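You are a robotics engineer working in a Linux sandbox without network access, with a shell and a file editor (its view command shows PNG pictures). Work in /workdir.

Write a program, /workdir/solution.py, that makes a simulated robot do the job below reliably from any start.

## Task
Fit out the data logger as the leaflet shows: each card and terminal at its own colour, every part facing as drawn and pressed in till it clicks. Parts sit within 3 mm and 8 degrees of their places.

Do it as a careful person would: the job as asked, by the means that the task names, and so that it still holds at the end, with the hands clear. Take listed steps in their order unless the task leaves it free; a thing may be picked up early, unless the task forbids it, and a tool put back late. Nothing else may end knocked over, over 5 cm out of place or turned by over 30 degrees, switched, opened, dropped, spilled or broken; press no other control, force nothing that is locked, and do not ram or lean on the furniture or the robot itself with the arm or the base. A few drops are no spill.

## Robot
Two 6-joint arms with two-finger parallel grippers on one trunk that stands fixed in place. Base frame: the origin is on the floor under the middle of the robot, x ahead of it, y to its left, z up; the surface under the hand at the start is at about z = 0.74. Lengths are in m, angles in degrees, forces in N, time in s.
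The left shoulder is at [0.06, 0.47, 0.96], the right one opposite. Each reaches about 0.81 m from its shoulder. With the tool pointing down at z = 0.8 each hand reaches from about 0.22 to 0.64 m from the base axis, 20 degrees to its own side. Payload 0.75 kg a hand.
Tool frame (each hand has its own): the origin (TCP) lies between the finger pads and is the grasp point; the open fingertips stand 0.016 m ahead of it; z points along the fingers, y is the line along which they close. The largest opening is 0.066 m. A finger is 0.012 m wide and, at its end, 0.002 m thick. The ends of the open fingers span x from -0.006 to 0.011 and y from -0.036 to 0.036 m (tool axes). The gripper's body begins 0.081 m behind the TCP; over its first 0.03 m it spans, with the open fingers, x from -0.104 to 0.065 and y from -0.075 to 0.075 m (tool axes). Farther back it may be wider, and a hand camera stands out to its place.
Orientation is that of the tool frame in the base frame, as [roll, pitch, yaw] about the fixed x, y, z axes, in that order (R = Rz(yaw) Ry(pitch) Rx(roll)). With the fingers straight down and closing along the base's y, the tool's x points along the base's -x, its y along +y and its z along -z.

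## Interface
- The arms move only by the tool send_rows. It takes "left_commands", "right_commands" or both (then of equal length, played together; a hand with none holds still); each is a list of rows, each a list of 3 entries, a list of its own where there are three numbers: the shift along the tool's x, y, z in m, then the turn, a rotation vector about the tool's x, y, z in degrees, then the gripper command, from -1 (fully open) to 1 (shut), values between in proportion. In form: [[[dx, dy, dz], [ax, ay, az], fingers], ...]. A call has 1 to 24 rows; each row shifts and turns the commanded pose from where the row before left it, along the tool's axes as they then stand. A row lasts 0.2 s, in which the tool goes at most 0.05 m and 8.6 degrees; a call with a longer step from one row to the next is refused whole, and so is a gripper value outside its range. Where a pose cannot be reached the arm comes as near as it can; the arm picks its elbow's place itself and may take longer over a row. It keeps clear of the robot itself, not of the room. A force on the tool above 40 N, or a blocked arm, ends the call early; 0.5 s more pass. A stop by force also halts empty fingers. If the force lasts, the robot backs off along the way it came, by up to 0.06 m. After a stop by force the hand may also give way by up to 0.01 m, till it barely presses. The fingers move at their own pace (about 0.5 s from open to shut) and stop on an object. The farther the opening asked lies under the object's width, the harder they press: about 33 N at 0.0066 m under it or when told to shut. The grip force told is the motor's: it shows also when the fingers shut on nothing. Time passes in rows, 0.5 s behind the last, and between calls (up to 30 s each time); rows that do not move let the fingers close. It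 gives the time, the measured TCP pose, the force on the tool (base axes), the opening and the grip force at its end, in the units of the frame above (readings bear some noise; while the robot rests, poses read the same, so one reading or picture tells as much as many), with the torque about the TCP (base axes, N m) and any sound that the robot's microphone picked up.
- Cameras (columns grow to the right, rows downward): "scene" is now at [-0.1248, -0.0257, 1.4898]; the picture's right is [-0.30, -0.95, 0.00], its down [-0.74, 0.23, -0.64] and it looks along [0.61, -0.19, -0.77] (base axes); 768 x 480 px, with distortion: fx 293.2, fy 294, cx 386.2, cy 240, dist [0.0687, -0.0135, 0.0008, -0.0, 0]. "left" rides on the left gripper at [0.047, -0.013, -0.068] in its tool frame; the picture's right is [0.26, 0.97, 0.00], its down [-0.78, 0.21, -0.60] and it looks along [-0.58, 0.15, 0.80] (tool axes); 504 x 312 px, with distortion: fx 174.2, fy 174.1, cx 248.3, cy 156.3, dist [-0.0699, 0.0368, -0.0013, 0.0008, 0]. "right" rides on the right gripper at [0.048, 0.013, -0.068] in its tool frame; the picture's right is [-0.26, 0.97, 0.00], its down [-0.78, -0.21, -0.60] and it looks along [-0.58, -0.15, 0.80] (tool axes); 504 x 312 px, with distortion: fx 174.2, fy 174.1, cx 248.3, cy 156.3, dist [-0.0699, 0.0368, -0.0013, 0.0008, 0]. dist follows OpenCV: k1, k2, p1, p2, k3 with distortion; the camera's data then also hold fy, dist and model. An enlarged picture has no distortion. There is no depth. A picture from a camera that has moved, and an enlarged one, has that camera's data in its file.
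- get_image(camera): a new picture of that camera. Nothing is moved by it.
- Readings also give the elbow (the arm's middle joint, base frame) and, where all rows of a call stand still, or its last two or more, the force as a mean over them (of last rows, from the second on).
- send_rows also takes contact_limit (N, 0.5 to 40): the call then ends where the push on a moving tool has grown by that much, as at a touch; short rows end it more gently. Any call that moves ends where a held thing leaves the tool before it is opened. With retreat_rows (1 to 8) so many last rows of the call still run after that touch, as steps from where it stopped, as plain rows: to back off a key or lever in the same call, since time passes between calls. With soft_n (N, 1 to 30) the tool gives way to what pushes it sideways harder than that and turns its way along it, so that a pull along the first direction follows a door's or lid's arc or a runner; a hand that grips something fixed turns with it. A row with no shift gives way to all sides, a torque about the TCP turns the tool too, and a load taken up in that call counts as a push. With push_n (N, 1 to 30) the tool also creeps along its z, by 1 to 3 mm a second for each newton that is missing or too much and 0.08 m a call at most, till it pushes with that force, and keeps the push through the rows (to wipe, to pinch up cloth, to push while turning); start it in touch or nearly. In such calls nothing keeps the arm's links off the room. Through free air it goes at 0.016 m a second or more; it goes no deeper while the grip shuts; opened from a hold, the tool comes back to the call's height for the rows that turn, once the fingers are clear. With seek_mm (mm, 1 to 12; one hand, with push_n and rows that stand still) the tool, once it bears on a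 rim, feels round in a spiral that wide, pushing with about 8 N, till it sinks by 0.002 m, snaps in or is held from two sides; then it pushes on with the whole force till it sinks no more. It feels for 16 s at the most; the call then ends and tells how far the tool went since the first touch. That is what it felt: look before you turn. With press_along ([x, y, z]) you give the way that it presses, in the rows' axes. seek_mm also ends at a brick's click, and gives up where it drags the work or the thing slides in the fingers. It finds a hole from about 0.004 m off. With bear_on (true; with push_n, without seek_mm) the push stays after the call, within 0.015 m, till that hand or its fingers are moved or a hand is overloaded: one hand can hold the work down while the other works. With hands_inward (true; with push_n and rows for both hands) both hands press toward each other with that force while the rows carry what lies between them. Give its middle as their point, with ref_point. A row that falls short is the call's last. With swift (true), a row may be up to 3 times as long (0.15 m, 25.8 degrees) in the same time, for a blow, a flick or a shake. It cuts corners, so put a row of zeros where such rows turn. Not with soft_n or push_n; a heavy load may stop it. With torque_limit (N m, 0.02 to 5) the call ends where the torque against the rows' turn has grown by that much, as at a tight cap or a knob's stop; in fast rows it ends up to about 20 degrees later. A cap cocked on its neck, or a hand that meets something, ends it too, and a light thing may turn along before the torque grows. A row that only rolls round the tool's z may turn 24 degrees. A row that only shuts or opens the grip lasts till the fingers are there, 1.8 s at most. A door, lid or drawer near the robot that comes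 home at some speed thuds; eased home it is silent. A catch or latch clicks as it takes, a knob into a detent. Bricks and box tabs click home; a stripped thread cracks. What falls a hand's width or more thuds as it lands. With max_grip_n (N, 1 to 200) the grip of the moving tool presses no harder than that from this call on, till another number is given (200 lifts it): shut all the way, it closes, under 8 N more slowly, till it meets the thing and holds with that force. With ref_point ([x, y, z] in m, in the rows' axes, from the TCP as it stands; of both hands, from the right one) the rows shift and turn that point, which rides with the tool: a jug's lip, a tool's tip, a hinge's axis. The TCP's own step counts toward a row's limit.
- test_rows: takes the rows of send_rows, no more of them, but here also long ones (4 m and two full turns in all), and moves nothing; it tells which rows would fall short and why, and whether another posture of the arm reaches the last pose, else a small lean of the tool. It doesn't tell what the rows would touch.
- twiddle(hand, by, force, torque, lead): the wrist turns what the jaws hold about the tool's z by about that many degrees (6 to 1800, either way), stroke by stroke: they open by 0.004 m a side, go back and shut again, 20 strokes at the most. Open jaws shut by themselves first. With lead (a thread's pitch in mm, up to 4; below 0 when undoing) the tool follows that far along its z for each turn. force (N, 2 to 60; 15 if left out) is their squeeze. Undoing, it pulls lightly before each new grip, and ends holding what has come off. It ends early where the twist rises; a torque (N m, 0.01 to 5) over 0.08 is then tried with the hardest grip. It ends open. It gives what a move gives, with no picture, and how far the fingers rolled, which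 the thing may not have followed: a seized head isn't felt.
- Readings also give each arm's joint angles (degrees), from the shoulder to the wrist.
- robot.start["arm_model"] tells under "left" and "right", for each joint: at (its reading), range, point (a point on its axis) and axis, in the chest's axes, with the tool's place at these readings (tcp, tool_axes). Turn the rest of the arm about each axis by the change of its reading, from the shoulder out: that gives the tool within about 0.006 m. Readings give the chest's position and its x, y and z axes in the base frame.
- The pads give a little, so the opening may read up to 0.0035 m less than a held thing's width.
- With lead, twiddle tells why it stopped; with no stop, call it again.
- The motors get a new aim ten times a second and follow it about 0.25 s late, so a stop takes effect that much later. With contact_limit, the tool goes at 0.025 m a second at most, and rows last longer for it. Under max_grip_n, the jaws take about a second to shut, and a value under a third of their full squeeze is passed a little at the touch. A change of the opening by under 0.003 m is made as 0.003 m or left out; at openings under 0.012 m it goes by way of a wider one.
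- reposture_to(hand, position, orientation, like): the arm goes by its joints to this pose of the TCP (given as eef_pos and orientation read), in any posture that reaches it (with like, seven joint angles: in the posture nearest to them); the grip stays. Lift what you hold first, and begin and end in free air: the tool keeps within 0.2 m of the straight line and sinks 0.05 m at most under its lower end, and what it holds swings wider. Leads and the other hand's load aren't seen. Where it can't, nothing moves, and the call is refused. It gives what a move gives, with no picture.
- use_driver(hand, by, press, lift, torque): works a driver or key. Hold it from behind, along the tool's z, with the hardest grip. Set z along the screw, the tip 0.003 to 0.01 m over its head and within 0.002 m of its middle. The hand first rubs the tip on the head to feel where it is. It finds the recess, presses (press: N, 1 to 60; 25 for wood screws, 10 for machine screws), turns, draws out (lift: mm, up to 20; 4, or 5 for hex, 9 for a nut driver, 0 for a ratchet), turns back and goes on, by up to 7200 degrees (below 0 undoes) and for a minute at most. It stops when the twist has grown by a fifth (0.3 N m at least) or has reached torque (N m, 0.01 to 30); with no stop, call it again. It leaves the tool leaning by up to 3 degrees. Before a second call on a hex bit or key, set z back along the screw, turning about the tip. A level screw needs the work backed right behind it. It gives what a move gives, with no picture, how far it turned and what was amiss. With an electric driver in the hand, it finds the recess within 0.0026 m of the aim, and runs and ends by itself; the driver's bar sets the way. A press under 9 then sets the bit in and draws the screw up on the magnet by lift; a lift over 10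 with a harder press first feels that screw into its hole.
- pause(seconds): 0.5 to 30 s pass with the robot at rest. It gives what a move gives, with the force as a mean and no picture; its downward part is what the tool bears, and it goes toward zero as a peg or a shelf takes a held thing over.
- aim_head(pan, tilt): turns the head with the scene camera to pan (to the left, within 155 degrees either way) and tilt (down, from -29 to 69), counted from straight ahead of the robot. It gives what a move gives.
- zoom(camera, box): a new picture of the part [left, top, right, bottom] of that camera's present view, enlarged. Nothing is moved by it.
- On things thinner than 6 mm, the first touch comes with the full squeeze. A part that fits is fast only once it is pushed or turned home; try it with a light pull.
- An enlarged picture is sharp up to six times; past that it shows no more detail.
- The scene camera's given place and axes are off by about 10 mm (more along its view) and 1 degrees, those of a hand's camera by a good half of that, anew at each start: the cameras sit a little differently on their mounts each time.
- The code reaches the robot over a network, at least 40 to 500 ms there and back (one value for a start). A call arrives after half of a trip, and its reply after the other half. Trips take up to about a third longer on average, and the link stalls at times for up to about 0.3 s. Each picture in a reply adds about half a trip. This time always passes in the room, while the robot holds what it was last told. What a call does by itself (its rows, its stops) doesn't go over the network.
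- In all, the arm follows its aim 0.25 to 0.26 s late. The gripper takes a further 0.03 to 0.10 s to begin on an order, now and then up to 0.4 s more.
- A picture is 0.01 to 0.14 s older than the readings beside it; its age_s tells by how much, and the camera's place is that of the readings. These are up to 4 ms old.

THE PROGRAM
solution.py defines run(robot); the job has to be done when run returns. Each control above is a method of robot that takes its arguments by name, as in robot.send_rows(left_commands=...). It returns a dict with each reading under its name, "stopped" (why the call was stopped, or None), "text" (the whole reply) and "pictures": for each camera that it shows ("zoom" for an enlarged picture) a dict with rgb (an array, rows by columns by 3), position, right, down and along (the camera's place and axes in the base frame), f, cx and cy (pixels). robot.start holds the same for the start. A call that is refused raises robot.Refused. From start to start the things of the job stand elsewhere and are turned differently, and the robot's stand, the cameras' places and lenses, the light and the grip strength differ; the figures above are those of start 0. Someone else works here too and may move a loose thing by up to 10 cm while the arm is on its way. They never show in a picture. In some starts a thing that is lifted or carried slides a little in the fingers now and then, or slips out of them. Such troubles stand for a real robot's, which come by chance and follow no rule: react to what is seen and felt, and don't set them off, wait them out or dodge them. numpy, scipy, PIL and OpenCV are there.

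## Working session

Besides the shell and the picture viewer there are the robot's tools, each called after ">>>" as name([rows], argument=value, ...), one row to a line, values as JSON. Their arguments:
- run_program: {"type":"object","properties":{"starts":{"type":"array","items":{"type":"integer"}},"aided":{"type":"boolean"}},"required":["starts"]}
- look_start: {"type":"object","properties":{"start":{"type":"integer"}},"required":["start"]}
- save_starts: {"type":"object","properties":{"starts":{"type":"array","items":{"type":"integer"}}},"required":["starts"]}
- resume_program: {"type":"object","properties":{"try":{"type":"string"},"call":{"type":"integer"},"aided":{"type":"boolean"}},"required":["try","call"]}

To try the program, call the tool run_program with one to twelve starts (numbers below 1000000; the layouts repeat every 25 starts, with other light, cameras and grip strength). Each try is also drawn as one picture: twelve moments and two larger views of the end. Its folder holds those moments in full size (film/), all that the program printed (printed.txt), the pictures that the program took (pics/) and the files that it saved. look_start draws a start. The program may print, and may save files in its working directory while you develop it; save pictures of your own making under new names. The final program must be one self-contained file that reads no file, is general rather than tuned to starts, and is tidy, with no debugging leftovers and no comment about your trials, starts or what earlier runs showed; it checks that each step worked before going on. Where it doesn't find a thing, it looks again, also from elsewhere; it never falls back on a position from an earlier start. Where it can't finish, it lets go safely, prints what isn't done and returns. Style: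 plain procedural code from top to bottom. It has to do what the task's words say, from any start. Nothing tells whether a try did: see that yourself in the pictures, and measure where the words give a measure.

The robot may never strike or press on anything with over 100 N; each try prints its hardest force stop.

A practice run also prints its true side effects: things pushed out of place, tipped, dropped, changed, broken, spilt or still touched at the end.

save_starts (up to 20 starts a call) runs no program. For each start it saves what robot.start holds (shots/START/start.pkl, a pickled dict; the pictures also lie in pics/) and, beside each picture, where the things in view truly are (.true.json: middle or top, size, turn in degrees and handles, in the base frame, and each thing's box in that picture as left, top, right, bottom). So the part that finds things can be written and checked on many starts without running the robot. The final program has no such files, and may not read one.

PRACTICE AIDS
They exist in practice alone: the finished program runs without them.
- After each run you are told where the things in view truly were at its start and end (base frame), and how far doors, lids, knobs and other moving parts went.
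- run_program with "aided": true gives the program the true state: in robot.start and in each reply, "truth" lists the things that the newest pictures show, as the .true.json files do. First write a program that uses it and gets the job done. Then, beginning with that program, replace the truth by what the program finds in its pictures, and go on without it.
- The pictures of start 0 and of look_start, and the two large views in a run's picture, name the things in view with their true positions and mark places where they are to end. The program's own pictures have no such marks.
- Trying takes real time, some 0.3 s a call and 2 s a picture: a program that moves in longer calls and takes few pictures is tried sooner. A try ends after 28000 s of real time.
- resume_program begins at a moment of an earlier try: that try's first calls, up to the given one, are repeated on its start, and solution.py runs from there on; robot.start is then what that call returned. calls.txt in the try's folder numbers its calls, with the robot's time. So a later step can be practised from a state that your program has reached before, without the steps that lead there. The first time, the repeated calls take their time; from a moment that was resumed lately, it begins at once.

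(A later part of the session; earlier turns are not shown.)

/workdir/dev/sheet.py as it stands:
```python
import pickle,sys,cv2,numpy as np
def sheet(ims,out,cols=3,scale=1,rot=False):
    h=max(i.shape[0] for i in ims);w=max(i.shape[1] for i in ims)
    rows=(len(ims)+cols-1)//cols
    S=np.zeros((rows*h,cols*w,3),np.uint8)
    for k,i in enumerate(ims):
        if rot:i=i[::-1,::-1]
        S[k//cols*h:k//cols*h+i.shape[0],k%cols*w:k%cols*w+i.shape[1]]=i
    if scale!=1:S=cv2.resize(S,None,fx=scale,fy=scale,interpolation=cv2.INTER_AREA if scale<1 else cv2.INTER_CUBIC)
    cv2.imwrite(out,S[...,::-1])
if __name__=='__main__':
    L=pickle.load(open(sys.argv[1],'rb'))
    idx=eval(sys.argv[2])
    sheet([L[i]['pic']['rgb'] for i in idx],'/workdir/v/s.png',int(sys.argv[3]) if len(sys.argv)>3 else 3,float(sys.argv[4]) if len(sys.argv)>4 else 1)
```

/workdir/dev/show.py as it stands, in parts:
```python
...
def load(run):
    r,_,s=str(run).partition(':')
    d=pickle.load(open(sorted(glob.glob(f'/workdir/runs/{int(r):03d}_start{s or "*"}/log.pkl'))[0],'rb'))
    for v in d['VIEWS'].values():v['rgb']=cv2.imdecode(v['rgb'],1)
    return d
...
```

```bash
cd /workdir/src; cat f_plan.py
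```

```text
# ---------------------------------------------------------------- planning

CELL = 2.0
CORNER = np.array([0.0, -900.0])
SLICES = np.array([16, 12, 8, 4, 0, -5, -10, -16, -23, -30, -37, -45, -52])
FINGER = np.array([(np.interp(z, [-52, -43, -35, 16], x), np.interp(z, [-52, -35, 16], y), z) for z in SLICES
                   for x in ([-28, -25, -20, -2.3], [2.6] * 4, [32, 28, 20, 7.5]) for y in ([6, 5, 0], [25, 24, 1.8])])
SKEWS = list(product((0, -15, 15, -28, 28, -42, 42), (0, -10, 10, -20, 20, -32, 32)))
BODY = np.array([(x, y, z) for x in (-24, 0, 24) for y in range(-75, 76, 15) for z in (-81, -111)]
                + [(x, y, z) for x in (-55, -80, -104) for y in (-24, 0, 24) for z in (-100, -135)]
                + [(x, y, z) for x, z in ((42, -74), (54, -66), (65, -84), (45, -110)) for y in (-20, 0, 20)], float)


def height_maps(but=None, grow=(3, 9, 35)):
    """How high things stand round each place: for the fingers, for the gripper's body and for the arm."""
    chassis = WORLD['chassis']
    clutter = [box(-110, 400, -900, -385, 0, 150), box(-110, 400, 480, 900, 0, 150), box(195, 400, -900, 900, 0, 280)]
    shapes = moved(standing_shapes(but) + clutter, chassis) + loose_shapes(but) + [box(0, 205, -900, 900, 0, 858)]
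    heights = np.full((900, 480), TABLE, np.float32)
    for s in sorted(shapes, key=lambda s: s['corners'][:, 2].max()):
        outline = cv2.convexHull(((s['corners'][:, :2] - CORNER) / CELL * 16).astype(np.int32))
        cv2.fillConvexPoly(heights, outline, float(s['corners'][:, 2].max()), shift=4)
    return [cv2.dilate(heights, cv2.getStructuringElement(cv2.MORPH_ELLIPSE, (n, n))) for n in grow]


def above(heights, P):
    cells = ((P[..., :2] - CORNER) / CELL + 0.5).astype(int)
    return P[..., 2] - heights[cells[..., 1].clip(0, 899), cells[..., 0].clip(0, 479)]


def room(maps, hand, q, opening):
    """How far the fingers, and how far the rest of the arm, are above what lies under them, for many postures."""
    tools = tool_at(hand, q)
    P = apply(tools, np.r_[FINGER, FINGER * [1, -1, 1]])
    P += np.repeat([0.5, -0.5], len(FINGER))[:, None] * (tools[:, :3, 1] * np.reshape(opening, (-1, 1)))[:, None]
    links = np.concatenate([apply(frames(hand, q)[3], [(0, 0, 0), (0, 0, -70), (0, 0, -140)]),
                            apply(tools, [(0, 0, -150)])], 1)
    body = np.minimum(above(maps[1], apply(tools, BODY)).min(1), above(maps[2], links).min(1) - 35)
    return above(maps[0], P).min(1), body


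def strain(maps, hand, tools, openings, rise=25.0):
    """How awkward each tool pose is for the arm, coming straight down to it from rise above; inf where it won't do."""
    cost = np.full(len(tools), np.inf)
    index = np.flatnonzero(tools[:, 2, 2] < -0.3)
    q, high = joints_for(hand, tools[index]), joints_for(hand, shift(z=rise) @ tools[index])
    good = (np.minimum(q, high) > LOW + [6, 6, 18, 8, 13, 8]) & (np.maximum(q, high) < HIGH - [8, 3, 8, 8, 8, 8])
    good = (good & (np.abs(q - high) < 60)).all(1)
    index, q = index[good], q[good]
    if len(index):
        openings = np.broadcast_to(openings, len(tools))[index]
        fingers, body = room(maps, hand, q, openings)
        fingers = np.minimum(fingers, room(maps, hand, q, np.maximum(openings - 10, 0))[0])
        lean = np.degrees(np.arccos(-tools[index, 2, 2].clip(-1, 1)))
        excess = np.array([lean / 50, (lean - 52) / 7, (q[:, 1] - 60) / 6, (62 - q[:, 2]) / 20, (46 - q[:, 2]) / 6,
                           (30 - q[:, 4]) / 20, (15 - body) / 12, (4 - fingers) / 5])
        cost[index] = np.where((fingers > 0.4) & (body > 3), (excess.clip(0) ** 2).sum(0), np.inf)
    return cost


def skewed(tools, skew):
    """The tool poses turned about their fingertips: by one angle round the plumb line and by another out of level."""
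    turns = Rotation.from_rotvec([0, 0, skew[0]] + skew[1] * np.cross(tools[..., :3, 1], [0, 0, 1]), degrees=True)
    tips = apply(tools, TIP)
    return pose(turns.as_matrix(), tips - turns.apply(tips) + [0, 0, abs(skew[1]) / 12]) @ tools


def spare_for(skew):
    """By how much the fingers open wider than the part."""
    return 12 + abs(skew[0]) / 2 + abs(skew[1]) / 6


def grip_costs(part, maps, T, spare, skew=(0, 0)):
    """For each hand and each grip, the cost of holding the part at T with the fingers opening by spare."""
    level = np.flatnonzero(np.abs(part['grips'][:, :3, 1] @ T[2, :3]) < 0.4)
    costs = np.full((2, len(part['grips'])), np.inf)
    for k, hand in enumerate(SIDE):
        if len(level):
            tools = skewed(T @ part['grips'][level], skew)
            costs[k, level] = strain(maps, hand, tools, np.minimum(part['widths'][level] + spare, 66))
    unsure = abs(skew[0]) / 6 + abs(skew[1]) / 6 + (part['widths'] * skew[1] / 290) ** 4
    return (costs + part['costs'] / 2 + unsure).ravel()


def occupant(place, part):
    """The part, be it this one or another, that stands where this one would be at the place; or None."""
    return next((other for other in PARTS if other['T'] is not None
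                 and norm(middle_of(other) - middle_of(part, place)) < 21), None)


def resting_places(part, maps):
    """Poses in which the part may be set down on the way, and what each adds to the cost."""
    places, is_card = [], part['name'] in SLOTS
    if is_card:
        places = [(T, 0) for T in WORLD['chassis'] @ CARD_PLACES if occupant(T, part) is None]
    for x, y in ((320, 0), (330, 60), (330, -60), (340, -150), (340, -250), (340, 150)):
        for rest in part['rests'][:1 if part['name'] == 'card retainer' else 3]:
            for T in shift(x, y, TABLE) @ spin(2, np.arange(0, 360, 30)) @ rest:
                P = apply(T, part['corners'])
                if (P[:, 2] - above(maps[2], P) < TABLE + 1).all():
                    places.append((T, 8 * is_card))
    return places


def plan(part, shunned, early=False):
    """The first move of the best way home for the part: hand, grip, its skew and where to. Early, it stops on the way.

    A skewed grip reaches farther, since the closing fingers turn the part, but it is too unsure to go home with."""
    maps = height_maps(part)
    places = list(WORLD['chassis'] @ np.array(part['homes']))
    homes = len(places)
    skews = SKEWS[:1] if part['lodged'] else SKEWS
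    start = np.array([grip_costs(part, maps, part['T'], spare_for(skew), skew) for skew in skews])
    for hand, grip in shunned:
        alike = np.abs(part['grips'] - part['grips'][grip])[:, :3, :3].max((1, 2)) < 0.3
        start[:, list(SIDE).index(hand) * len(alike) + np.flatnonzero(alike)] += 2
    onward = 1.5 * np.array([grip_costs(part, maps, T, 6) for T in places])
    if (occupant(places[0], part) or part) is not part:
        return None
    if early or (start[0] + onward).min() > 7:
        stops = resting_places(part, maps)
        places += [T for T, _ in stops]
        costs = np.array([grip_costs(part, maps, T, 12) + extra / 2 for T, extra in stops]).reshape(-1, start.shape[1])
        left = np.full(len(costs), np.inf)
        for _ in range(3):
            left = 5 + (costs + np.r_[onward, costs + left[:, None]].min(0)).min(1)
        onward = np.r_[onward, costs + left[:, None]]
    total = onward + np.r_[[start[0] + (np.inf if early else 0)] * homes, np.tile(start.min(0), (len(places) - homes, 1))]
    place, choice = np.unravel_index(total.argmin(), total.shape)
    skew = skews[start[:, choice].argmin() if place >= homes else 0]
    print('  plan', part['name'], total.min().round(1), start[:, choice].min().round(1), skew, 'home' if place < homes else places[place][:3, 3].round())  #D
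    if np.isinf(total.min()):
        return None
    side, grip = divmod(choice, len(part['grips']))
    print('   ', list(SIDE)[side], 'tips', apply(part['grips'][grip], TIP).round(), 'closing', part['grips'][grip][:3, 1].round(), 'along', (part['T'] @ part['grips'][grip])[:3, 2].round(2), (places[place] @ part['grips'][grip])[:3, 2].round(2), 'x up', (part['T'] @ part['grips'][grip])[2, 0].round(2))  #D
    return list(SIDE)[side], grip, skew, places[place]


def shortfall(maps, hand, route):
    """By how much the arm and what it holds come too near to things at worst, on a route of joint angles."""
    arm = ARMS[hand]
    q = np.concatenate([route[:1]] + [between(hand, a, b, 8) for a, b in zip(route, route[1:])])
    clear = np.minimum(*room(maps, hand, q, arm['width']))
    if arm['held']:
        clear = np.minimum(clear, above(maps[1], apply(tool_at(hand, q) @ arm['hold'], arm['held']['corners'])).min(1))
    way = np.r_[0, np.cumsum(norm(np.diff(tool_at(hand, q)[:, :3, 3], axis=0), axis=1))]
    wanted = np.minimum(35, np.minimum(clear[0] + way / 3, clear[-1] + (way[-1] - way) / 3) - 4)
    return max((wanted - clear).max(), 0)


def route_to(hand, goal, least):
    """Joint angles that lead to the goal by way of two lifted postures; None if there is no room for any."""
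    start, maps, routes = ARMS[hand]['q'], height_maps(ARMS[hand]['held']), []
    lifts = [(lift, bend * lift) for lift in (0, 5, 11, 20, 32) if lift >= least for bend in (0, 0.7)[:1 + (lift > 5)]]
    for pair in sorted(product(lifts, lifts), key=lambda pair: np.sum(np.multiply(pair, [1, 0.2]))):
        route = np.array([start, start, goal, goal])
        share = np.clip((route[1:3, 1] + 32) / (np.array(pair)[:, 0] + 1e-6), 0, 1)
        route[1:3, 1:3] += share[:, None] * pair * [-1, 1]
        routes.append((shortfall(maps, hand, route), route))
        if routes[-1][0] < 1:
            break
    short, route = min(routes, key=first_of)
    print('  travel', hand, goal.round(), 'lift', (route[1:3, 1:3] - route[[0, 3], 1:3]).round().ravel(), 'short', round(short, 1))  #D
    if short < 25:
        return [q for a, b in zip(route, route[1:])
                for q in np.linspace(a, b, int(np.ceil((np.abs(b - a) / [45, 45, 45, 90, 90, 120]).max())) + 1)[1:]]


def travel(robot, hand, T):
    """Takes the tool to T over whatever stands in the way, by a higher route if one fails. Tells if it is there."""
    goal = joints_for(hand, T)
    if ((goal > LOW) & (goal < HIGH + 4)).all():
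        for least in (0, 11, 20):
            anchor(robot, hand)
            route = route_to(hand, goal, least)
            if route is None:
                break
            if all(jump(robot, hand, q) for q in route):
                return True
    return False


def park(robot, hand):
    """Takes the arm out of the other's way and out of the scene camera's view."""
    for _ in range(3):
        if travel(robot, hand, shift(310, 480 * SIDE[hand], 1030) @ leaning(0, 0)):
            return
        glide(robot, hand, 50)


def vantage(robot, point, facings, distance=1.0):
    """Takes a hand's camera to where it sees the point, from along one of the facings if it can. Gives the hand."""
    tools = np.concatenate([leaning(np.arange(0, 360, 15), lean, flip) for lean in (0, 20, 40) for flip in (0, 180)])
    tools = shift(*point) @ tools @ shift(46 * distance, 0, -70 * distance)
    maps, options = height_maps(), []
    for hand, arm in ARMS.items():
        sight = unit((tools @ arm['mount'])[:, :3, 3] - point)
        costs = strain(maps, hand, shift(z=-20) @ tools, 66) + np.abs(joints_for(hand, tools)[:, 5]) / 150
        costs += 20 * np.maximum(0.6 - (sight @ np.transpose(facings)).max(1), 0)
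        options.append((costs.min(), hand, tools[costs.argmin()]))
    cost, hand, T = min(options, key=lambda option: option[0])
    return hand if np.isfinite(cost) and travel(robot, hand, T) else None
```

```bash
cd /workdir/src; cat g_job.py dbg.py
```

```text
# ---------------------------------------------------------------- the job

def wake(robot):
    """Clears the view, gauges the cameras and the arms, and finds everything. Tells whether that worked."""
    note_reply(robot.start)
    LENSES.update(robot.start['pictures'])
    for hand, arm in ARMS.items():
        arm['told'] = inv(arm['read']) @ camera_pose(robot.start['pictures'][hand])
    for hand, s in SIDE.items():
        for heading in (0, -60, 60):
            jump(robot, hand, joints_for(hand, shift(310, 480 * s, 1030) @ leaning(0, 0, heading)))
            if find_mount(robot, hand):
                break
    if not find_chassis(robot):
        return False
    views = wide_views(robot)
    for part in sorted(PARTS, key=lambda part: -norm(TINTS[part['name']])):
        find(robot, part, views)
    for hand, s in SIDE.items():
        for y in (100, 160, 40):
            travel(robot, hand, shift(500, y * s, 940) @ leaning(-20 * s, 45, 180))
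            if take_bearings(robot, hand, apply(WORLD['chassis'], (0, 50 * s, 20))):
                break
        else:
            return False
        park(robot, hand)
    return True


def search(robot, part, closely):
    """Looks for the part with the scene camera; if that fails or is not trusted, also from the hands."""
    track_chassis(robot)
    if find(robot, part) and not closely:
        return True
    seen = part['T']
    spots = [(60, -100, 0), (60, 100, 0), (-60, 0, 0), (-60, -260, 0), (-60, 260, 0), (-220, -120, 0), (-220, 120, 0)]
    for point in ([] if seen is None else [middle_of(part)]) + list(apply(WORLD['chassis'], spots)):
        hand = vantage(robot, point, [(0, 0, 1)], 3.0)
        if hand is not None:
            take_bearings(robot, hand, point, part)
            found = find(robot, part, [hand_view(robot, hand, point, 1.7)])
            park(robot, hand)
            if found:
                return True
    part['T'] = seen
    return seen is not None


def inspect(robot, part):
    """Looks at the part from other sides till it is plain which way it faces. Tells whether it is still there."""
    for _ in range(4):
        if part['margin'] > 6:
            break
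        best, rival = part['T'], part['rival']
        same_top = best[:3, 2] @ rival[:3, 2] > 0.7
        hand = vantage(robot, middle_of(part), [-T[:3, 0] if same_top else T[:3, 2] for T in (best, rival)])
        if hand is None:
            break
        seen = see_loose(robot, hand, part)
        park(robot, hand)
        if seen is None:
            return False
    return True


def holding(hand):
    arm = ARMS[hand]
    return arm['held'] is not None and arm['width'] > arm['held_width'] - 3


def pick(robot, hand, part, grip, skew):
    """Takes the part and lifts it clear. Tells whether that worked."""
    arm, G, width = ARMS[hand], part['grips'][grip], part['widths'][grip]
    planned, opening = part['T'], width + spare_for(skew) + 1
    set_fingers(robot, hand, opening)
    if not travel(robot, hand, shift(z=40) @ skewed(planned @ G, skew)):
        return False
    T = see_loose(robot, hand, part)
    if T is None or apart(T, planned) > 12:
        return False
    tool = skewed(T @ G, skew)
    sink(robot, hand, shift(z=16) @ tool, [TIP], 9)
    left = sink(robot, hand, tool, [TIP], 4)
    if abs(skew[1]) > 10:
        set_fingers(robot, hand, width + (opening - width) / 2)
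        left = sink(robot, hand, shift(z=-2.5) @ tool, [TIP], 2) - 2.5
    print('  at grip', (apply(tool_now(hand), TIP) - apply(tool, TIP)).round(1), turn_of(tool_now(hand) @ inv(tool)).round(1))  #D
    if left > 4 or not -4 < set_fingers(robot, hand, 0) - width < 2 + norm(skew) / 5:
        print('  width', arm['width'])  #D
        set_fingers(robot, hand, opening)
        glide(robot, hand, 40)
        return False
    print('  gripped', round(arm['width'], 1), 'of', width)  #D
    miss = inv(tool_now(hand)) @ tool
    hold = shift(*apply(miss, TIP) * [1, 0, 1]) @ spin(1, turn_of(miss)[1]) @ shift(*-TIP) @ inv(G)
    arm.update(held=part, held_width=min(arm['width'], width), hold=hold)
    if part['lodged'] and not slide(robot, hand, part['depth'] + 3, 12, PADS, 0.7):
        return False
    glide(robot, hand, 15 if part['lodged'] else 30)
    part.update(T=None, lodged=False)
    return holding(hand)


def aim_for(hand, place, height=0.0):
    """The tool's pose that puts the held part that high over the place; and the part's foot, in the tool's frame."""
    hold, corners = ARMS[hand]['hold'], ARMS[hand]['held']['corners']
    heights = apply(place, corners)[:, 2]
    return shift(z=height) @ place @ inv(hold), apply(hold, corners[heights < heights.min() + 6])


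def check_hold(robot, hand, place):
    """Looks at the held part and its place. Gives how far aside of it the part's foot is, and its corners' heights."""
    take_bearings(robot, hand, place[:3, 3], ARMS[hand]['held'])
    see_held(robot, hand)
    T, foot = aim_for(hand, place)
    print('  misfit', np.round(gap_to(hand, T, foot), 1), turn_of(tool_now(hand) @ ARMS[hand]['hold'] @ inv(place)).round(1))  #D
    return gap_to(hand, T, foot)[0], (apply(tool_now(hand), foot) - apply(T, foot))[:, 2]


def set_down(robot, hand, place):
    """Stands the held part on the table. Tells whether it bears on it."""
    check_hold(robot, hand, place)
    sink(robot, hand, *aim_for(hand, place, 12), 8)
    left = sink(robot, hand, *aim_for(hand, place, -14), 2.5)
    print('  down', np.round(gap_to(hand, *aim_for(hand, place)), 1), ARMS[hand]['force'])  #D
    relax(robot, hand)
    return left < 26


def slant_to(part, T, point):
    """How far aside a push from the point must go for each mm down, to aim at the part's catch and set it upright."""
    way = apply(T, part['catch']) - point
    tilt = T[:2, 2] * np.sign(T[2, 2])
    return np.clip(way[:2] / -way[2] - 6 * tilt, -0.6, 0.6) * (part['name'] in SLOTS)


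def withdraw(robot, hand, place, rim):
    """Draws the held part up out of the place, whose rim is that high. Tells whether it came free."""
    relax(robot, hand)
    way = rim + 3 - gap_to(hand, *aim_for(hand, place))[1]
    if way > 1 and not slide(robot, hand, way, 12, PADS, 0.7):
        return False
    glide(robot, hand, 10)
    return True


def insert(robot, hand, place, home):
    """Leads the held part into the place, and presses it in if that is its home. Tells whether it stands in it."""
    arm, part = ARMS[hand], ARMS[hand]['held']
    rim, clicks, presses = part['depth'] if home else 21, WORLD['clicks'], 0
    for _ in range(16):
        if not holding(hand) or WORLD['clicks'] > clicks:
            break
        off, heights = check_hold(robot, hand, place)
        if heights.min() > rim + 13 or heights.min() > rim + 5 and off > 4:
            sink(robot, hand, *aim_for(hand, place, rim + 9), 7)
        elif heights.min() > rim + 2:
            sink(robot, hand, *aim_for(hand, place, rim + 2), 2.5)
            feel(robot, hand, *aim_for(hand, place, 0.6 * rim))
        elif off > 3.5 or heights.max() > 0.85 * rim:
            if not withdraw(robot, hand, place, rim):
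                return True
        else:
            high = sink(robot, hand, *aim_for(hand, place @ spin(1, 0.5 * (part['name'] in SLOTS))), 2.5)
            print('  sunk to', np.round(gap_to(hand, *aim_for(hand, place)), 1), arm['force'])  #D
            pads = apply(tool_now(hand), PADS)
            if not home or WORLD['clicks'] > clicks:
                relax(robot, hand)
                return True
            slide(robot, hand, -high - 8, 22 + 4 * presses, PADS, 0.4, slant_to(part, place, pads))
            presses += 1 if norm((apply(place, part['catch']) - pads)[:2]) < 38 else 3
            if WORLD['clicks'] > clicks or presses > 2 or not slide(robot, hand, 9, 12, PADS, 0.7):
                return True
    if WORLD['clicks'] == clicks and holding(hand):
        withdraw(robot, hand, place, rim)
    return WORLD['clicks'] > clicks


def put(robot, hand, place):
    """Takes the held part to the place, to stay there. Tells whether it rests there."""
    part = ARMS[hand]['held']
    seat = seat_of(part, place)
    if not holding(hand) or not travel(robot, hand, aim_for(hand, place, 28 + part['depth'] * (seat is not None))[0]):
        return False
    if seat is None:
        return set_down(robot, hand, place)
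    return insert(robot, hand, seat, is_home(part, seat))


def let_go(robot, hand):
    """Opens the fingers a little and takes them up and off the part."""
    arm, part = ARMS[hand], ARMS[hand]['held']
    part.update(T=None, votes=[])
    if holding(hand):
        T = tool_now(hand) @ arm['hold']
        part.update(T=T, lodged=seat_of(part, T) is not None, votes=[(T, min(part['margin'], 8))])
    arm['held'] = None
    set_fingers(robot, hand, arm['width'] + 10)
    glide(robot, hand, 35)


def move(robot, part, shunned, early=False):
    """Takes the part one move nearer to its home. Tells whether there is a way."""
    step = plan(part, shunned, early)
    if step is None:
        return False
    hand, grip, skew, place = step
    origin = part['T']
    if not pick(robot, hand, part, grip, skew):
        shunned.append((hand, grip))
    elif not put(robot, hand, place) and holding(hand):
        shunned.append((hand, grip))
        if not put(robot, hand, origin):
            sink(robot, hand, shift(z=-190) @ tool_now(hand), [TIP], 4)
            relax(robot, hand)
    if ARMS[hand]['held']:
        let_go(robot, hand)
    park(robot, hand)
    return True


def press_home(robot, part):
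    """Presses on a part that stands in its home with the tips of the shut fingers."""
    clicks, home = WORLD['clicks'], WORLD['chassis'] @ part['homes'][0]
    tools = np.concatenate([leaning(np.arange(0, 360, 15), lean, flip) for lean in range(0, 61, 10) for flip in (0, 180)])
    tips = np.where(tools[:, 2, :1] < 0, [7.5, 0, 16], [-2.3, 0, 16])
    for point in apply(home, part['presses']):
        tools[:, :3, 3] = point - np.einsum('nij,nj->ni', tools[:, :3, :3], tips)
        costs = np.array([strain(height_maps(), hand, shift(z=12) @ tools, 0) for hand in SIDE])
        side, k = np.unravel_index(costs.argmin(), costs.shape)
        hand = list(SIDE)[side]
        set_fingers(robot, hand, 0)
        if np.isfinite(costs.min()) and travel(robot, hand, shift(z=part['depth'] + 20) @ tools[k]):
            take_bearings(robot, hand, point, part)
            sink(robot, hand, shift(z=10) @ tools[k], [tips[k]], 6)
            high = sink(robot, hand, shift(z=-3) @ tools[k], [tips[k]], 2.5)
            print('  touched', hand, (apply(tool_now(hand), tips[k]) - point).round(1), tools[k][:3, 2].round(2))  #D
            if WORLD['clicks'] == clicks:
                slide(robot, hand, -high - 4, 30, tips[k], 0.25, slant_to(part, part['T'], point))
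            glide(robot, hand, 30)
        park(robot, hand)
        if WORLD['clicks'] > clicks:
            return


def is_home(part, seat):
    return seat is not None and norm(WORLD['chassis'] @ np.array(part['homes']) - seat, axis=(1, 2)).min() < 1


def at_home(part):
    """Whether the part stands in its home, fully or part way."""
    seat = None if part['T'] is None else seat_of(part, part['T'])
    return is_home(part, seat) and (part['name'] != 'card retainer' or apart(seat, part['T']) < 2)


def fit_part(robot, part):
    """Takes the part home, by as many moves as that needs, and notes whether it has clicked in."""
    clicks, shunned, presses, misses = WORLD['clicks'], [], 0, 0
    for _ in range(10):
        checkpoint()  #D
        if not search(robot, part, misses > 1):
            return
        before = middle_of(part)
        if at_home(part) and presses < 2:
            presses += 1
            press_home(robot, part)
        elif inspect(robot, part):
            presses = 0
            if not move(robot, part, shunned):
                if misses > 1:
                    return
                misses += 1
        if part['T'] is not None and is_home(part, seat_of(part, part['T'])) and WORLD['clicks'] > clicks:
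            part.update(T=seat_of(part, part['T']), done=True)
            return
        misses = misses + 1 if part['T'] is not None and norm(middle_of(part) - before) < 3 and not presses else 0


def behind_chassis(part):
    """Whether the part lies where the fitted cards would bar the way to it."""
    x, y, _ = (0, 0, 0) if part['T'] is None else apply(inv(WORLD['chassis']), middle_of(part))
    return x > 68 and abs(y) < 140 and not part['lodged']


def run(robot):
    ready = wake(robot)
    for part in PARTS * 3:
        if ready and behind_chassis(part) and search(robot, part, False) and behind_chassis(part):
            move(robot, part, [], early=True)
    for step in (PARTS[:4], PARTS[4:5], PARTS[5:6], PARTS[6:]):
        for part in step * 2:
            if ready and not part['done']:
                print('==', part['name'])  #D
                fit_part(robot, part)
        ready = all(part['done'] for part in step)
    for hand in SIDE:
        set_fingers(robot, hand, 66)
    left = [part['name'] for part in PARTS if not part['done']]
    print('Not done: ' + ', '.join(left) if left else 'All parts have clicked into their places.')


# ---- dev hooks
import pickle, time, sys, base64
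np.set_printoptions(precision=2, suppress=True, linewidth=200)
LOG = []
EXTRA = []
VERBOSE = True
VIEWS = {}
CALLS = [0]
MARKS = {}
RESUME = None
_locate = locate
_make_view = make_view
def make_view(camera, picture, T, cover=()):
    v = _make_view(camera, picture, T, cover); v['id'] = len(VIEWS); VIEWS[v['id']] = {k: picture[k] for k in ('rgb', 'f', 'cx', 'cy')}
    VIEWS[v['id']].update(rgb=cv2.imencode('.jpg', v['rgb'], [cv2.IMWRITE_JPEG_QUALITY, 93, cv2.IMWRITE_JPEG_SAMPLING_FACTOR, cv2.IMWRITE_JPEG_SAMPLING_FACTOR_444])[1], camera=camera, T=T, call=CALLS[0], width=ARMS.get(camera, {}).get('width'), mount=ARMS.get(camera, {}).get('mount'))
    return v
def locate(shapes, T, views, spread, pivot, *a, **k):
    r = _locate(shapes, T, views, spread, pivot, *a, **k)
    f = sys._getframe(1)
    while f.f_code.co_name.startswith('<'): f = f.f_back
    LOG.append(dict(by=f.f_code.co_name, T=T, spread=spread, pivot=pivot, r=r, args=a, part=(f.f_locals.get('part') or {}).get('name'),
                    views=[dict(id=v['id'], T=v['T'], uv0=edge_points(shapes, T, v, 4)[1].astype(np.float32), uv=edge_points(shapes, r['T'], v, 3)[1].astype(np.float32)) for v in views]))
    if f.f_code.co_name != 'confirm' or LOG[-2]['by'] != 'confirm': print(' [%d]' % (len(LOG) - 1), end='')
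    return r
CAP = 2400
class Capped(Exception): pass
class Counted:
    def __init__(s, robot): s.robot, s.start, s.Refused = robot, robot.start, robot.Refused
    def __getattr__(s, name):
        def call(**k):
            CALLS[0] += 1
            if CALLS[0] > CAP: raise Capped()
            return getattr(s.robot, name)(**k)
        return call
def trace(tag, hand, T, points):
    arm = ARMS[hand]
    print('    ' + tag, np.round(gap_to(hand, T, points), 1), (apply(tool_now(hand), points) - apply(T, points)).mean(0).round(1), turn_of(tool_now(hand) @ inv(T)).round(1), arm['force'], (solve_joints(hand, arm['aim']) - arm['q']).round(1))
def checkpoint():
    lenses = {c: dict({k: v for k, v in l.items() if k != 'rgb'}, shape=l['rgb'].shape) for c, l in LENSES.items()}
    MARKS[CALLS[0]] = pickle.dumps((ARMS, WORLD, GREYS, lenses, [{k: p[k] for k in ('T', 'lodged', 'done', 'votes', 'margin', 'rival') if k in p} for p in PARTS]))
    print('-- call', CALLS[0], 'cpu', round(time.process_time()))
if 'wake' in globals():
    _wake = wake
    def wake(robot):
        if RESUME is None:
            return _wake(robot)
        CALLS[0] = RESUME[0]
        arms, world, greys, lenses, parts = pickle.loads(base64.b64decode(RESUME[1]))
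        ARMS.update(arms); WORLD.update(world); GREYS.update(greys)
        LENSES.update({c: dict(l, rgb=np.zeros(l['shape'], np.uint8)) for c, l in lenses.items()})
        for p, q in zip(PARTS, parts): p.update(q)
        return True
_run = run
def run(robot):
    t = time.process_time()
    try:
        _run(Counted(robot))
    except Capped:
        print('CAPPED')
    except Exception:
        import traceback; print('CRASH', traceback.format_exc())
    finally:
        pickle.dump(dict(LOG=LOG, VIEWS=VIEWS, MARKS=MARKS, EXTRA=globals().get('EXTRA'), WORLD=WORLD, GREYS=GREYS), open('log.pkl', 'wb'))
        print(' ' * 2500 + '.')
        print('cpu', round(time.process_time() - t), 'pictures', len(VIEWS), 'calls', CALLS[0], 'not done', [p['name'] for p in PARTS if not p['done']])
```

```bash
cd /workdir; cat dev/ed.py dev/z.py dev/show.py dev/pk.py dev/st.py; ls dev; ls runs | tail -20; df -h /workdir | tail -1
```

```text
def sub(f,a,b,n=1):
    f='/workdir/src/'+f
    s=open(f).read(); assert s.count(a)==n,(f,a,s.count(a))
    open(f,'w').write(s.replace(a,b))
# z.py RUN:START "[idx]" cols zoom : crops round the fitted thing
from show import *
d=load(sys.argv[1]);ims=[];Z=float(sys.argv[4]) if len(sys.argv)>4 else 4
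for i in eval(sys.argv[2]):
    l=d['LOG'][i];v=l['views'][0];im=d['VIEWS'][v['id']]['rgb']
    c=(v['uv'].min(0)+v['uv'].max(0))/2 if len(v['uv']) else np.array(im.shape[1::-1])/2
    W,H=420,420;M=np.array([[Z,0,W/2-Z*c[0]],[0,Z,H/2-Z*c[1]]])
    a=cv2.warpAffine(im,M,(W,H),flags=cv2.INTER_CUBIC)
    if len(sys.argv)>5: ims.append(a.copy())
    for u,w in v['uv']*Z+M[:,2]:cv2.circle(a,(int(u*16),int(w*16)),14,(255,0,255),-1,cv2.LINE_AA,4)
    cv2.putText(a,f"{i} {l['by']} {l['r']['score']:.2f}",(4,16),0,.5,(255,255,0),1,cv2.LINE_AA);ims.append(a)
sheet(ims,'/workdir/v/s.png',int(sys.argv[3]))
import pickle,sys,glob,cv2,numpy as np
from sheet import sheet
def load(run):
    r,_,s=str(run).partition(':')
    d=pickle.load(open(sorted(glob.glob(f'/workdir/runs/{int(r):03d}_start{s or "*"}/log.pkl'))[0],'rb'))
    for v in d['VIEWS'].values():v['rgb']=cv2.imdecode(v['rgb'],1)
    return d
def tile(d,i,scale=1.0,first=False):
    l=d['LOG'][i];out=[]
    for v in l['views']:
        im=d['VIEWS'][v['id']]['rgb'];s=scale*504/im.shape[1]*1.3
        im=cv2.resize(im,None,fx=s,fy=s,interpolation=cv2.INTER_CUBIC)
        for key,col in(('uv0',(0,255,255)),('uv',(255,0,255)))[0 if first else 1:]:
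            for u,w in (v[key]+.5)*s-.5:cv2.circle(im,(int(u*16),int(w*16)),10,col,-1,cv2.LINE_AA,4)
        cv2.putText(im,f"{i} {l['by']} {l['r']['score']:.2f}",(4,16),0,.5,(255,255,0),1,cv2.LINE_AA);out.append(im)
    return out
if __name__=='__main__':
    d=load(sys.argv[1]);idx=eval(sys.argv[2]);cols=int(sys.argv[3]) if len(sys.argv)>3 else 3
    sheet(sum((tile(d,i,float(sys.argv[4]) if len(sys.argv)>4 else 1,len(sys.argv)>5) for i in idx),[]),'/workdir/v/s.png',cols)
import re,glob,sys
for f in sorted(glob.glob('/workdir/runs/%03d_*/printed.txt'%int(sys.argv[1]))):
    print(f.split('/')[-2]); st=None
    for l in open(f):
        l=re.sub(r'\[ +','[',re.sub(r' +',' ',l)).replace(' ]',']')
        if ' plan ' in l: name=l.split('plan ')[1][:9]; home='home' in l
        if 'x up' in l: up=l.split('x up')[1].strip()
        if ' seen ' in l: seen=l.split('seen ')[1].strip(); idx=re.findall(r'\[(\d+)\]',l)[0]
        if 'gripped' in l: st=1; held=None
        if st and ' held ' in l:
            sc=float(l.split()[-1])
            if held is None or sc>held[1]+.04: held=(l.split('held ')[1].strip(),sc)
        if st and 'misfit' in l:
            st=None; x=[float(v) for v in re.findall(r'\[([^\]]*)\]',held[0])[0].split()]
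            if max(abs(x[0]),abs(x[2]))>float(sys.argv[2]) or abs(x[4])>3: print('  ',idx,name,'H' if home else '-',up,'seen',seen,'held',held[0])
import sys,re,glob
# per move: part, hand, grip, looks, lifts, click
for f in sorted(sum((glob.glob(f'/workdir/runs/{int(r):03d}_start*/printed.txt') for r in sys.argv[1:]),[])):
    print(f.split('/')[-2]);cur=None;last=0
    def flush(call):
        if cur: print('  ',cur['part'][:9].ljust(9),cur['to'][:22].ljust(22),cur['grip'].ljust(44),'looks',cur['looks'],'ups',cur['ups'],'calls',call-last,' '.join(cur['ev']))
    for l in open(f):
        l=re.sub(r' +',' ',l).replace('[ ','[').replace(' ]',']').strip()
        m=re.match(r'-- call (\d+)',l) or re.match(r'cpu \d+ pictures \d+ calls (\d+)',l)
        if m: flush(int(m[1]));last=int(m[1]);cur=dict(part=part if 'part' in dir() else '',to='',grip='',looks=0,ups=0,ev=[]) if l[0]=='-' else None;continue
        if l.startswith('=='): part=l[3:];continue
        if cur is None: continue
        if 'plan ' in l: cur['to']=re.sub(r'.*?\(','(',l,1).replace('(0, 0) ','').replace('.','')
        elif ' tips ' in l:
            m=re.match(r'(\w)\w+ tips (\[.*?\]) closing (\[.*?\]) along (\[.*?\]) (\[.*?\]) x up (.*)',l);cur['grip']=f"{m[1]} {m[2].replace('.','')} {m[5]} up{m[6]}"
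        elif 'misfit' in l: cur['looks']+=1
        elif l.startswith('slid ') and not ' of -' in l and cur['looks']: cur['ups']+=1
        elif 'heard' in l: cur['ev'].append(l[6:].upper())
        elif 'touched' in l: cur['ev'].append('tip')
        elif 'stop' in l: cur['ev'].append('STOP')
        elif 'refused' in l: cur['ev'].append('ref')
        elif 'jig moved' in l: cur['ev'].append('jig')
        elif l.startswith('width'): cur['ev'].append('WIDTH')
base0.py
c1.py
c2.py
c3.py
dv.py
e1.py
e2.py
e3.py
e4.py
e5.py
e6.py
ed.py
ex.py
ex2.py
ex3.py
ex4.py
ex5.py
f0.pkl
f1.py
f2.py
f3.py
fc.py
fz.py
g0.pkl
geo.py
groups.pkl
hp.py
kin.py
kin0.py
lay.py
ld.py
lib.py
lib0.py
m1.py
m2.py
m3.py
m4.pkl
m4.py
m5.py
m6.py
mk.sh
ov.py
p1.py
p2.py
p3.py
pk.py
pr.sh
qs.py
r1.py
s1.py
s2.py
s2_0.pkl
s2_1.pkl
s3.py
sheet.py
show.py
st.py
tri0.py
undef.py
x1.py
x2.py
x3.py
x4.py
x5.py
x6.py
x7.py
xb.py
z.py
023_start1
023_start7
024_start1
024_start7
025_start0
025_start1
025_start3
025_start7
026_start1
026_start2
026_start3
026_start5
026_start7
026_start8
027_start2
027_start3
027_start4
027_start5
027_start6
027_start8
/dev/vda        252G  3.9G   78G   5% /
```

```bash
cd /workdir; python3 - <<'E'
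import pickle,glob,numpy as np
for d in sorted(glob.glob('runs/027_*')):
    L=pickle.load(open(d+'/log.pkl','rb'))['LOG']
    print(d,[round(float(l['r']['score']),2) for l in L if l['by']=='track_chassis'])
E
python3 dev/st.py 27
```

```text
runs/027_start2 [0.62, 0.58, 0.57, 0.57, 0.57, 0.59, 0.59, 0.58, 0.57, 0.58, 0.58, 0.59, 0.59, 0.6, 0.6, 0.6, 0.6, 0.6, 0.59, 0.59, 0.56, 0.57, 0.57, 0.58, 0.58, 0.57, 0.58, 0.6, 0.6, 0.6, 0.61]
runs/027_start3 [0.62, 0.61, 0.62, 0.62, 0.6, 0.6, 0.62, 0.6, 0.59, 0.59, 0.58, 0.58, 0.58, 0.58, 0.58, 0.59, 0.59]
runs/027_start4 [0.6, 0.57, 0.55, 0.54, 0.54, 0.54, 0.54, 0.54, 0.53, 0.53, 0.54, 0.57, 0.57, 0.58, 0.58, 0.54, 0.54]
runs/027_start5 [0.58, 0.58, 0.58, 0.57, 0.58, 0.58, 0.56, 0.55, 0.16, 0.11, 0.12, 0.11, 0.1, 0.12, 0.1, 0.12, 0.11]
runs/027_start6 [0.61, 0.62, 0.59, 0.58, 0.58, 0.58, 0.57, 0.57, 0.58, 0.58, 0.58, 0.57, 0.62, 0.61, 0.61, 0.62]
runs/027_start8 [0.6, 0.59, 0.59, 0.58, 0.59, 0.59, 0.58, 0.58, 0.58, 0.57, 0.57, 0.58, 0.58, 0.61, 0.6, 0.6, 0.59]
027_start2
   memory ca home                   l [-18 0 62] [0.81 0.01 -0.59] up0.81        looks 3 ups 0 calls 91 SNAP
   input car home                   l [-18 0 62] [0.74 0.01 -0.67] up0.75        looks 6 ups 1 calls 119 SNAP
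   processor home                   l [-18 0 62] [0.5 0.01 -0.87] up0.5          looks 19 ups 5 calls 278 
   processor home                   l [-18 0 62] [0.59 0.01 -0.81] up-0.67       looks 15 ups 4 calls 224 jig
   processor home                   l [-18 0 62] [0.59 0.01 -0.81] up-0.66       looks 0 ups 0 calls 10 
   processor home                   l [-8 0 62] [0.67 0.01 -0.74] up0.74         looks 0 ups 0 calls 11 
   processor home                                                                looks 0 ups 0 calls 18 
   power car home                   l [-1 0 62] [0.5 0.01 -0.87] up0.5           looks 3 ups 0 calls 80 SNAP
   processor (0, 10) [546 156 748]  l [-12 0 66] [0.01 -0.67 -0.74] up-0.52      looks 0 ups 0 calls 13 
   processor (0, -10) [546 156 748] l [-12 0 66] [0.01 -0.59 -0.81] up0.43       looks 0 ups 0 calls 10 
   processor (15, 32) [546 156 748] l [-1 0 62] [0.5 0.01 -0.87] up0.58          looks 0 ups 0 calls 41 WIDTH
   processor                                                                     looks 0 ups 0 calls 15 
   processor home                   l [-12 0 66] [0.01 -0.59 -0.81] up-0.51      looks 0 ups 0 calls 9 
   processor home                   l [-12 0 66] [0.01 -0.59 -0.81] up-0.51      looks 0 ups 0 calls 9 
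   processor (-15, -10) [546 156 74 l [-12 0 66] [0.01 -0.67 -0.74] up0.6        looks 0 ups 0 calls 17 
   processor                                                                     looks 0 ups 0 calls 12 
   processor                                                                     looks 0 ups 0 calls 4 
   processor home                   l [-18 0 62] [0.59 0.01 -0.81] up-0.69       looks 3 ups 0 calls 84 SNAP
   card reta [320 0 740]            r [0 -20 5] [0. 0.31 -0.95] up0.31           looks 1 ups 0 calls 43 
   card reta home                   l [0 54 5] [0.01 -0.74 -0.67] up-0.74        looks 3 ups 0 calls 79 
   card reta                                                                     looks 0 ups 0 calls 25 tip SNAP
   radio mod [310 6 752]            l [0 0 12] [0. -0. -1.] up0.0                looks 1 ups 0 calls 46 
   radio mod home                   r [0 0 13] [-0.01 0.74 -0.67] up-0.67        looks 3 ups 0 calls 50 SNAP
   two way t [320 0 740]            r [0 0 14] [0. 0.74 -0.67] up0.66            looks 1 ups 0 calls 38 
   two way t home                   l [0 0 14] [0.31 0. -0.95] up0.3             looks 3 ups 0 calls 63 SNAP
   three way (-15, 0) [320 0 740]   r [0 0 14] [0. 0.81 -0.59] up0.57            looks 1 ups 0 calls 52 
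   three way home                   l [0 0 14] [0.41 0. -0.91] up0.4             looks 17 ups 4 calls 332 
   three way home                   l [0 0 14] [0.5 0.01 -0.87] up-0.49          looks 3 ups 0 calls 57 jig SNAP
   four way  [330 -60 740]          r [0 0 14] [-0.33 0.58 -0.74] up0.73         looks 1 ups 0 calls 48 
   four way  home                   r [0 0 14] [0.41 0. -0.91] up0.42            looks 17 ups 6 calls 269 
   four way  home                   r [0 0 14] [0.41 0. -0.91] up-0.42           looks 3 ups 0 calls 66 SNAP
027_start3
   memory ca [564 15 776]           l [-1 0 62] [0.74 0. -0.67] up0.74           looks 3 ups 0 calls 67 
   memory ca home                   r [-1 0 62] [0.74 0. -0.67] up0.76           looks 3 ups 0 calls 82 SNAP
   input car [564 15 776]           l [-1 0 62] [0.74 0. -0.67] up0.74           looks 3 ups 0 calls 73 
   input car home                   r [-18 0 62] [0.74 0. -0.67] up0.76          looks 3 ups 0 calls 91 SNAP
   processor home                   l [-18 0 62] [0.81 0. -0.59] up0.81          looks 3 ups 0 calls 83 SNAP
   power car home                   l [-18 0 62] [0.74 0. -0.67] up0.74          looks 7 ups 2 calls 158 SNAP
   card reta [330 60 740]           r [0 0 5] [0. 0.21 -0.98] up0.21             looks 1 ups 0 calls 42 
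   card reta home                   r [0 -40 5] [-0. 0.81 -0.59] up-0.81         looks 3 ups 0 calls 60 SNAP
   radio mod home                   r [0 0 12] [0.31 0. -0.95] up0.31            looks 3 ups 0 calls 54 SNAP
   two way t (15, 0) [330 -60 740]  r [0 0 14] [0. 0.74 -0.67] up-0.66           looks 1 ups 0 calls 39 
   two way t home                   l [0 0 14] [0.5 0. -0.87] up0.51             looks 3 ups 0 calls 58 ref SNAP
   three way [330 -60 740]          r [0 0 14] [-0.37 0.64 -0.67] up0.67         looks 1 ups 0 calls 42 
   three way home                   r [0 0 14] [0.41 0. -0.91] up0.42            looks 3 ups 0 calls 59 SNAP
   four way  (-15, 0) [330 -60 740] r [0 0 14] [0. 0.74 -0.67] up0.67            looks 1 ups 0 calls 53 ref
   four way  home                   r [0 0 14] [0.21 0. -0.98] up0.23            looks 3 ups 0 calls 53 SNAP
027_start4
   memory ca home                   l [-18 0 62] [0.81 0. -0.59] up0.81          looks 5 ups 1 calls 125 SNAP
   input car home                   l [-18 0 62] [0.74 0. -0.67] up0.74          looks 3 ups 0 calls 92 SNAP
   processor home                   l [-18 0 62] [0.5 0. -0.87] up0.5            looks 3 ups 0 calls 92 SNAP
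   power car home                   l [-18 0 62] [0.5 0. -0.87] up0.5            looks 12 ups 1 calls 160 SNAP
   card reta [320 0 740]            r [0 0 5] [0. 0.31 -0.95] up0.31             looks 1 ups 0 calls 44 jig
   card reta home                   l [0 -40 5] [0. -0.81 -0.59] up-0.81         looks 17 ups 6 calls 186 
   card reta home                   l [0 -40 5] [0. -0.81 -0.59] up-0.81         looks 3 ups 0 calls 54 SNAP
   radio mod [320 0 740]            l [0 0 12] [-0. -0. -1.] up0.0               looks 1 ups 0 calls 40 
   radio mod home                   r [0 0 12] [0.59 0. -0.81] up0.59            looks 3 ups 0 calls 73 SNAP
   two way t [330 -60 740]          r [0 0 14] [0. 0.74 -0.67] up0.66            looks 1 ups 0 calls 51 
   two way t home                   l [0 0 14] [0.31 0. -0.95] up0.33            looks 17 ups 1 calls 276 STOP
   two way t home                   l [0 0 14] [0.31 0. -0.95] up-0.32           looks 5 ups 1 calls 79 jig SNAP
   three way [330 -60 740]          r [0 0 14] [0. 0.74 -0.67] up0.66            looks 1 ups 0 calls 48 
   three way home                   l [0 0 14] [0.41 0. -0.91] up0.41            looks 17 ups 6 calls 307 
   three way home                   l [0 0 14] [0.5 0. -0.87] up-0.51            looks 3 ups 0 calls 70 SNAP
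   four way  [330 -60 740]          r [0 0 14] [-0.37 0.64 -0.67] up0.68         looks 1 ups 0 calls 43 
   four way  home                   r [0 0 14] [0.41 0. -0.91] up0.41            looks 3 ups 0 calls 74 SNAP
027_start5
   memory ca [562 -1 776]           l [-1 0 62] [0.81 0.01 -0.59] up0.81         looks 3 ups 0 calls 68 
   memory ca home                   r [-1 0 62] [0.67 0.01 -0.74] up0.69         looks 3 ups 0 calls 83 SNAP
   input car [562 -1 776]           l [-1 0 62] [0.81 0.01 -0.59] up0.81         looks 3 ups 0 calls 66 
   input car home                   r [-18 0 62] [0.67 0.01 -0.74] up0.69        looks 3 ups 0 calls 85 SNAP
   processor home                   l [-18 0 62] [0.74 0.01 -0.67] up0.74        looks 3 ups 0 calls 90 SNAP
   power car home                   l [-18 0 62] [0.74 0.01 -0.67] up0.74        looks 3 ups 0 calls 95 SNAP
   card reta (-42, 10) [330 60 740] r [0 -20 5] [0. 0.5 -0.87] up0.52            looks 0 ups 0 calls 31 WIDTH
   card reta (-42, 0) [330 60 740]  r [0 0 5] [-0.29 0.51 -0.81] up-0.6          looks 1 ups 0 calls 44 STOP
   card reta home                   r [0 54 5] [-0.01 0.74 -0.67] up-0.73        looks 0 ups 0 calls 9 
   card reta home                   r [0 40 5] [-0.01 0.67 -0.74] up0.64         looks 3 ups 0 calls 52 
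   card reta home                   r [0 -40 5] [-0.01 0.74 -0.67] up-0.75       looks 0 ups 0 calls 21 WIDTH
   card reta [330 60 740]           l [0 0 5] [-0. 0. -1.] up-0.0                looks 0 ups 0 calls 25 WIDTH
   card reta home                   r [0 40 5] [-0.01 0.74 -0.67] up-0.78        looks 0 ups 0 calls 97 
   card reta home                   r [0 40 5] [-0.01 0.67 -0.74] up0.67         looks 0 ups 0 calls 38 WIDTH
   card reta home                                                                looks 0 ups 0 calls 20 
   card reta home                                                                looks 0 ups 0 calls 7 
   card reta home                                                                looks 0 ups 0 calls 39 
027_start6
   memory ca home                   l [-8 0 62] [0.81 0.01 -0.59] up0.81         looks 3 ups 0 calls 87 SNAP
   input car home                   l [-18 0 62] [0.74 0.01 -0.67] up0.74        looks 3 ups 0 calls 89 SNAP
   processor home                   l [-18 0 62] [0.5 0. -0.87] up0.5            looks 3 ups 0 calls 106 SNAP
   power car home                   l [-18 0 62] [0.5 0. -0.87] up0.5            looks 5 ups 1 calls 134 SNAP
   card reta [330 -60 740]          r [0 0 5] [0. 0.31 -0.95] up0.31             looks 1 ups 0 calls 42 jig
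   card reta home                   l [0 40 5] [0.01 -0.81 -0.59] up-0.81        looks 13 ups 4 calls 169 SNAP
   radio mod [320 12 752]           l [0 0 12] [-0. -0. -1.] up0.0               looks 1 ups 0 calls 43 
   radio mod home                   r [0 0 13] [-0.01 0.74 -0.67] up-0.66        looks 3 ups 0 calls 64 SNAP
   two way t [320 0 740]            r [0 0 14] [0. 0.74 -0.67] up0.66            looks 1 ups 0 calls 62 
   two way t home                   l [0 0 14] [0.21 0. -0.98] up0.21            looks 3 ups 0 calls 61 SNAP
   three way (-15, 0) [320 0 740]   r [0 0 14] [0. 0.81 -0.59] up0.59            looks 1 ups 0 calls 53 
   three way home                   l [0 0 14] [0.41 0. -0.91] up0.39            looks 17 ups 2 calls 266 
   three way home                   l [0 0 14] [0.41 0. -0.91] up-0.39           looks 3 ups 0 calls 81 SNAP
   four way  [340 -138 746]         r [0 0 14] [-0. -0. -1.] up0.01              looks 1 ups 0 calls 37 
   four way  [330 -60 740]          r [0 0 14] [-0.37 0.64 -0.67] up0.67         looks 1 ups 0 calls 40 
   four way  home                   r [0 0 14] [0.41 0. -0.91] up0.42            looks 3 ups 0 calls 65 SNAP
027_start8
   memory ca [570 1 776]            l [-8 0 62] [0.81 0.01 -0.59] up0.81         looks 3 ups 0 calls 66 
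   memory ca home                   r [-1 0 62] [0.67 0.01 -0.74] up0.7          looks 3 ups 0 calls 83 SNAP
   input car [570 1 776]            l [-8 0 62] [0.81 0.01 -0.59] up0.81         looks 3 ups 0 calls 58 
   input car home                   r [-18 0 62] [0.67 0.01 -0.74] up0.69        looks 3 ups 0 calls 81 SNAP
   processor home                   l [-18 0 62] [0.74 0.01 -0.67] up0.75        looks 5 ups 0 calls 81 SNAP
   power car home                   l [-18 0 62] [0.67 0.01 -0.74] up0.67        looks 3 ups 0 calls 89 SNAP
   card reta [320 0 740]            r [0 0 5] [0. 0.21 -0.98] up0.21             looks 1 ups 0 calls 46 
   card reta home                   r [0 -40 5] [-0.01 0.81 -0.59] up-0.81       looks 9 ups 3 calls 146 SNAP
   radio mod home                   r [0 0 13] [-0.01 0.74 -0.67] up-0.67        looks 5 ups 1 calls 80 SNAP
   two way t (-28, 0) [330 -60 740] r [0 0 14] [0. 0.74 -0.67] up-0.67           looks 1 ups 0 calls 54 
   two way t home                   l [0 0 14] [0.41 0. -0.91] up0.42            looks 3 ups 0 calls 68 SNAP
   three way [340 -150 740]         r [0 0 14] [0.37 -0.64 -0.67] up-0.66        looks 1 ups 0 calls 42 
   three way home                   r [0 0 14] [0.41 0. -0.91] up0.41            looks 17 ups 6 calls 332 
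   three way home                   r [0 0 14] [0.41 0. -0.91] up-0.41           looks 3 ups 0 calls 65 SNAP
   four way  [346 -240 746]         r [0 0 12] [-0. -0. -1.] up-0.0              looks 1 ups 0 calls 67 
   four way  [330 -60 740]          r [0 0 14] [0. 0.74 -0.67] up0.68            looks 1 ups 0 calls 45 
   four way  home                   r [0 0 14] [0.21 0. -0.98] up0.2             looks 3 ups 0 calls 61 SNAP/workdir/dev/st.py:13: DeprecationWarning: 'count' is passed as positional argument
  if 'plan ' in l: cur['to']=re.sub(r'.*?\(','(',l,1).replace('(0, 0) ','').replace('.','')
```

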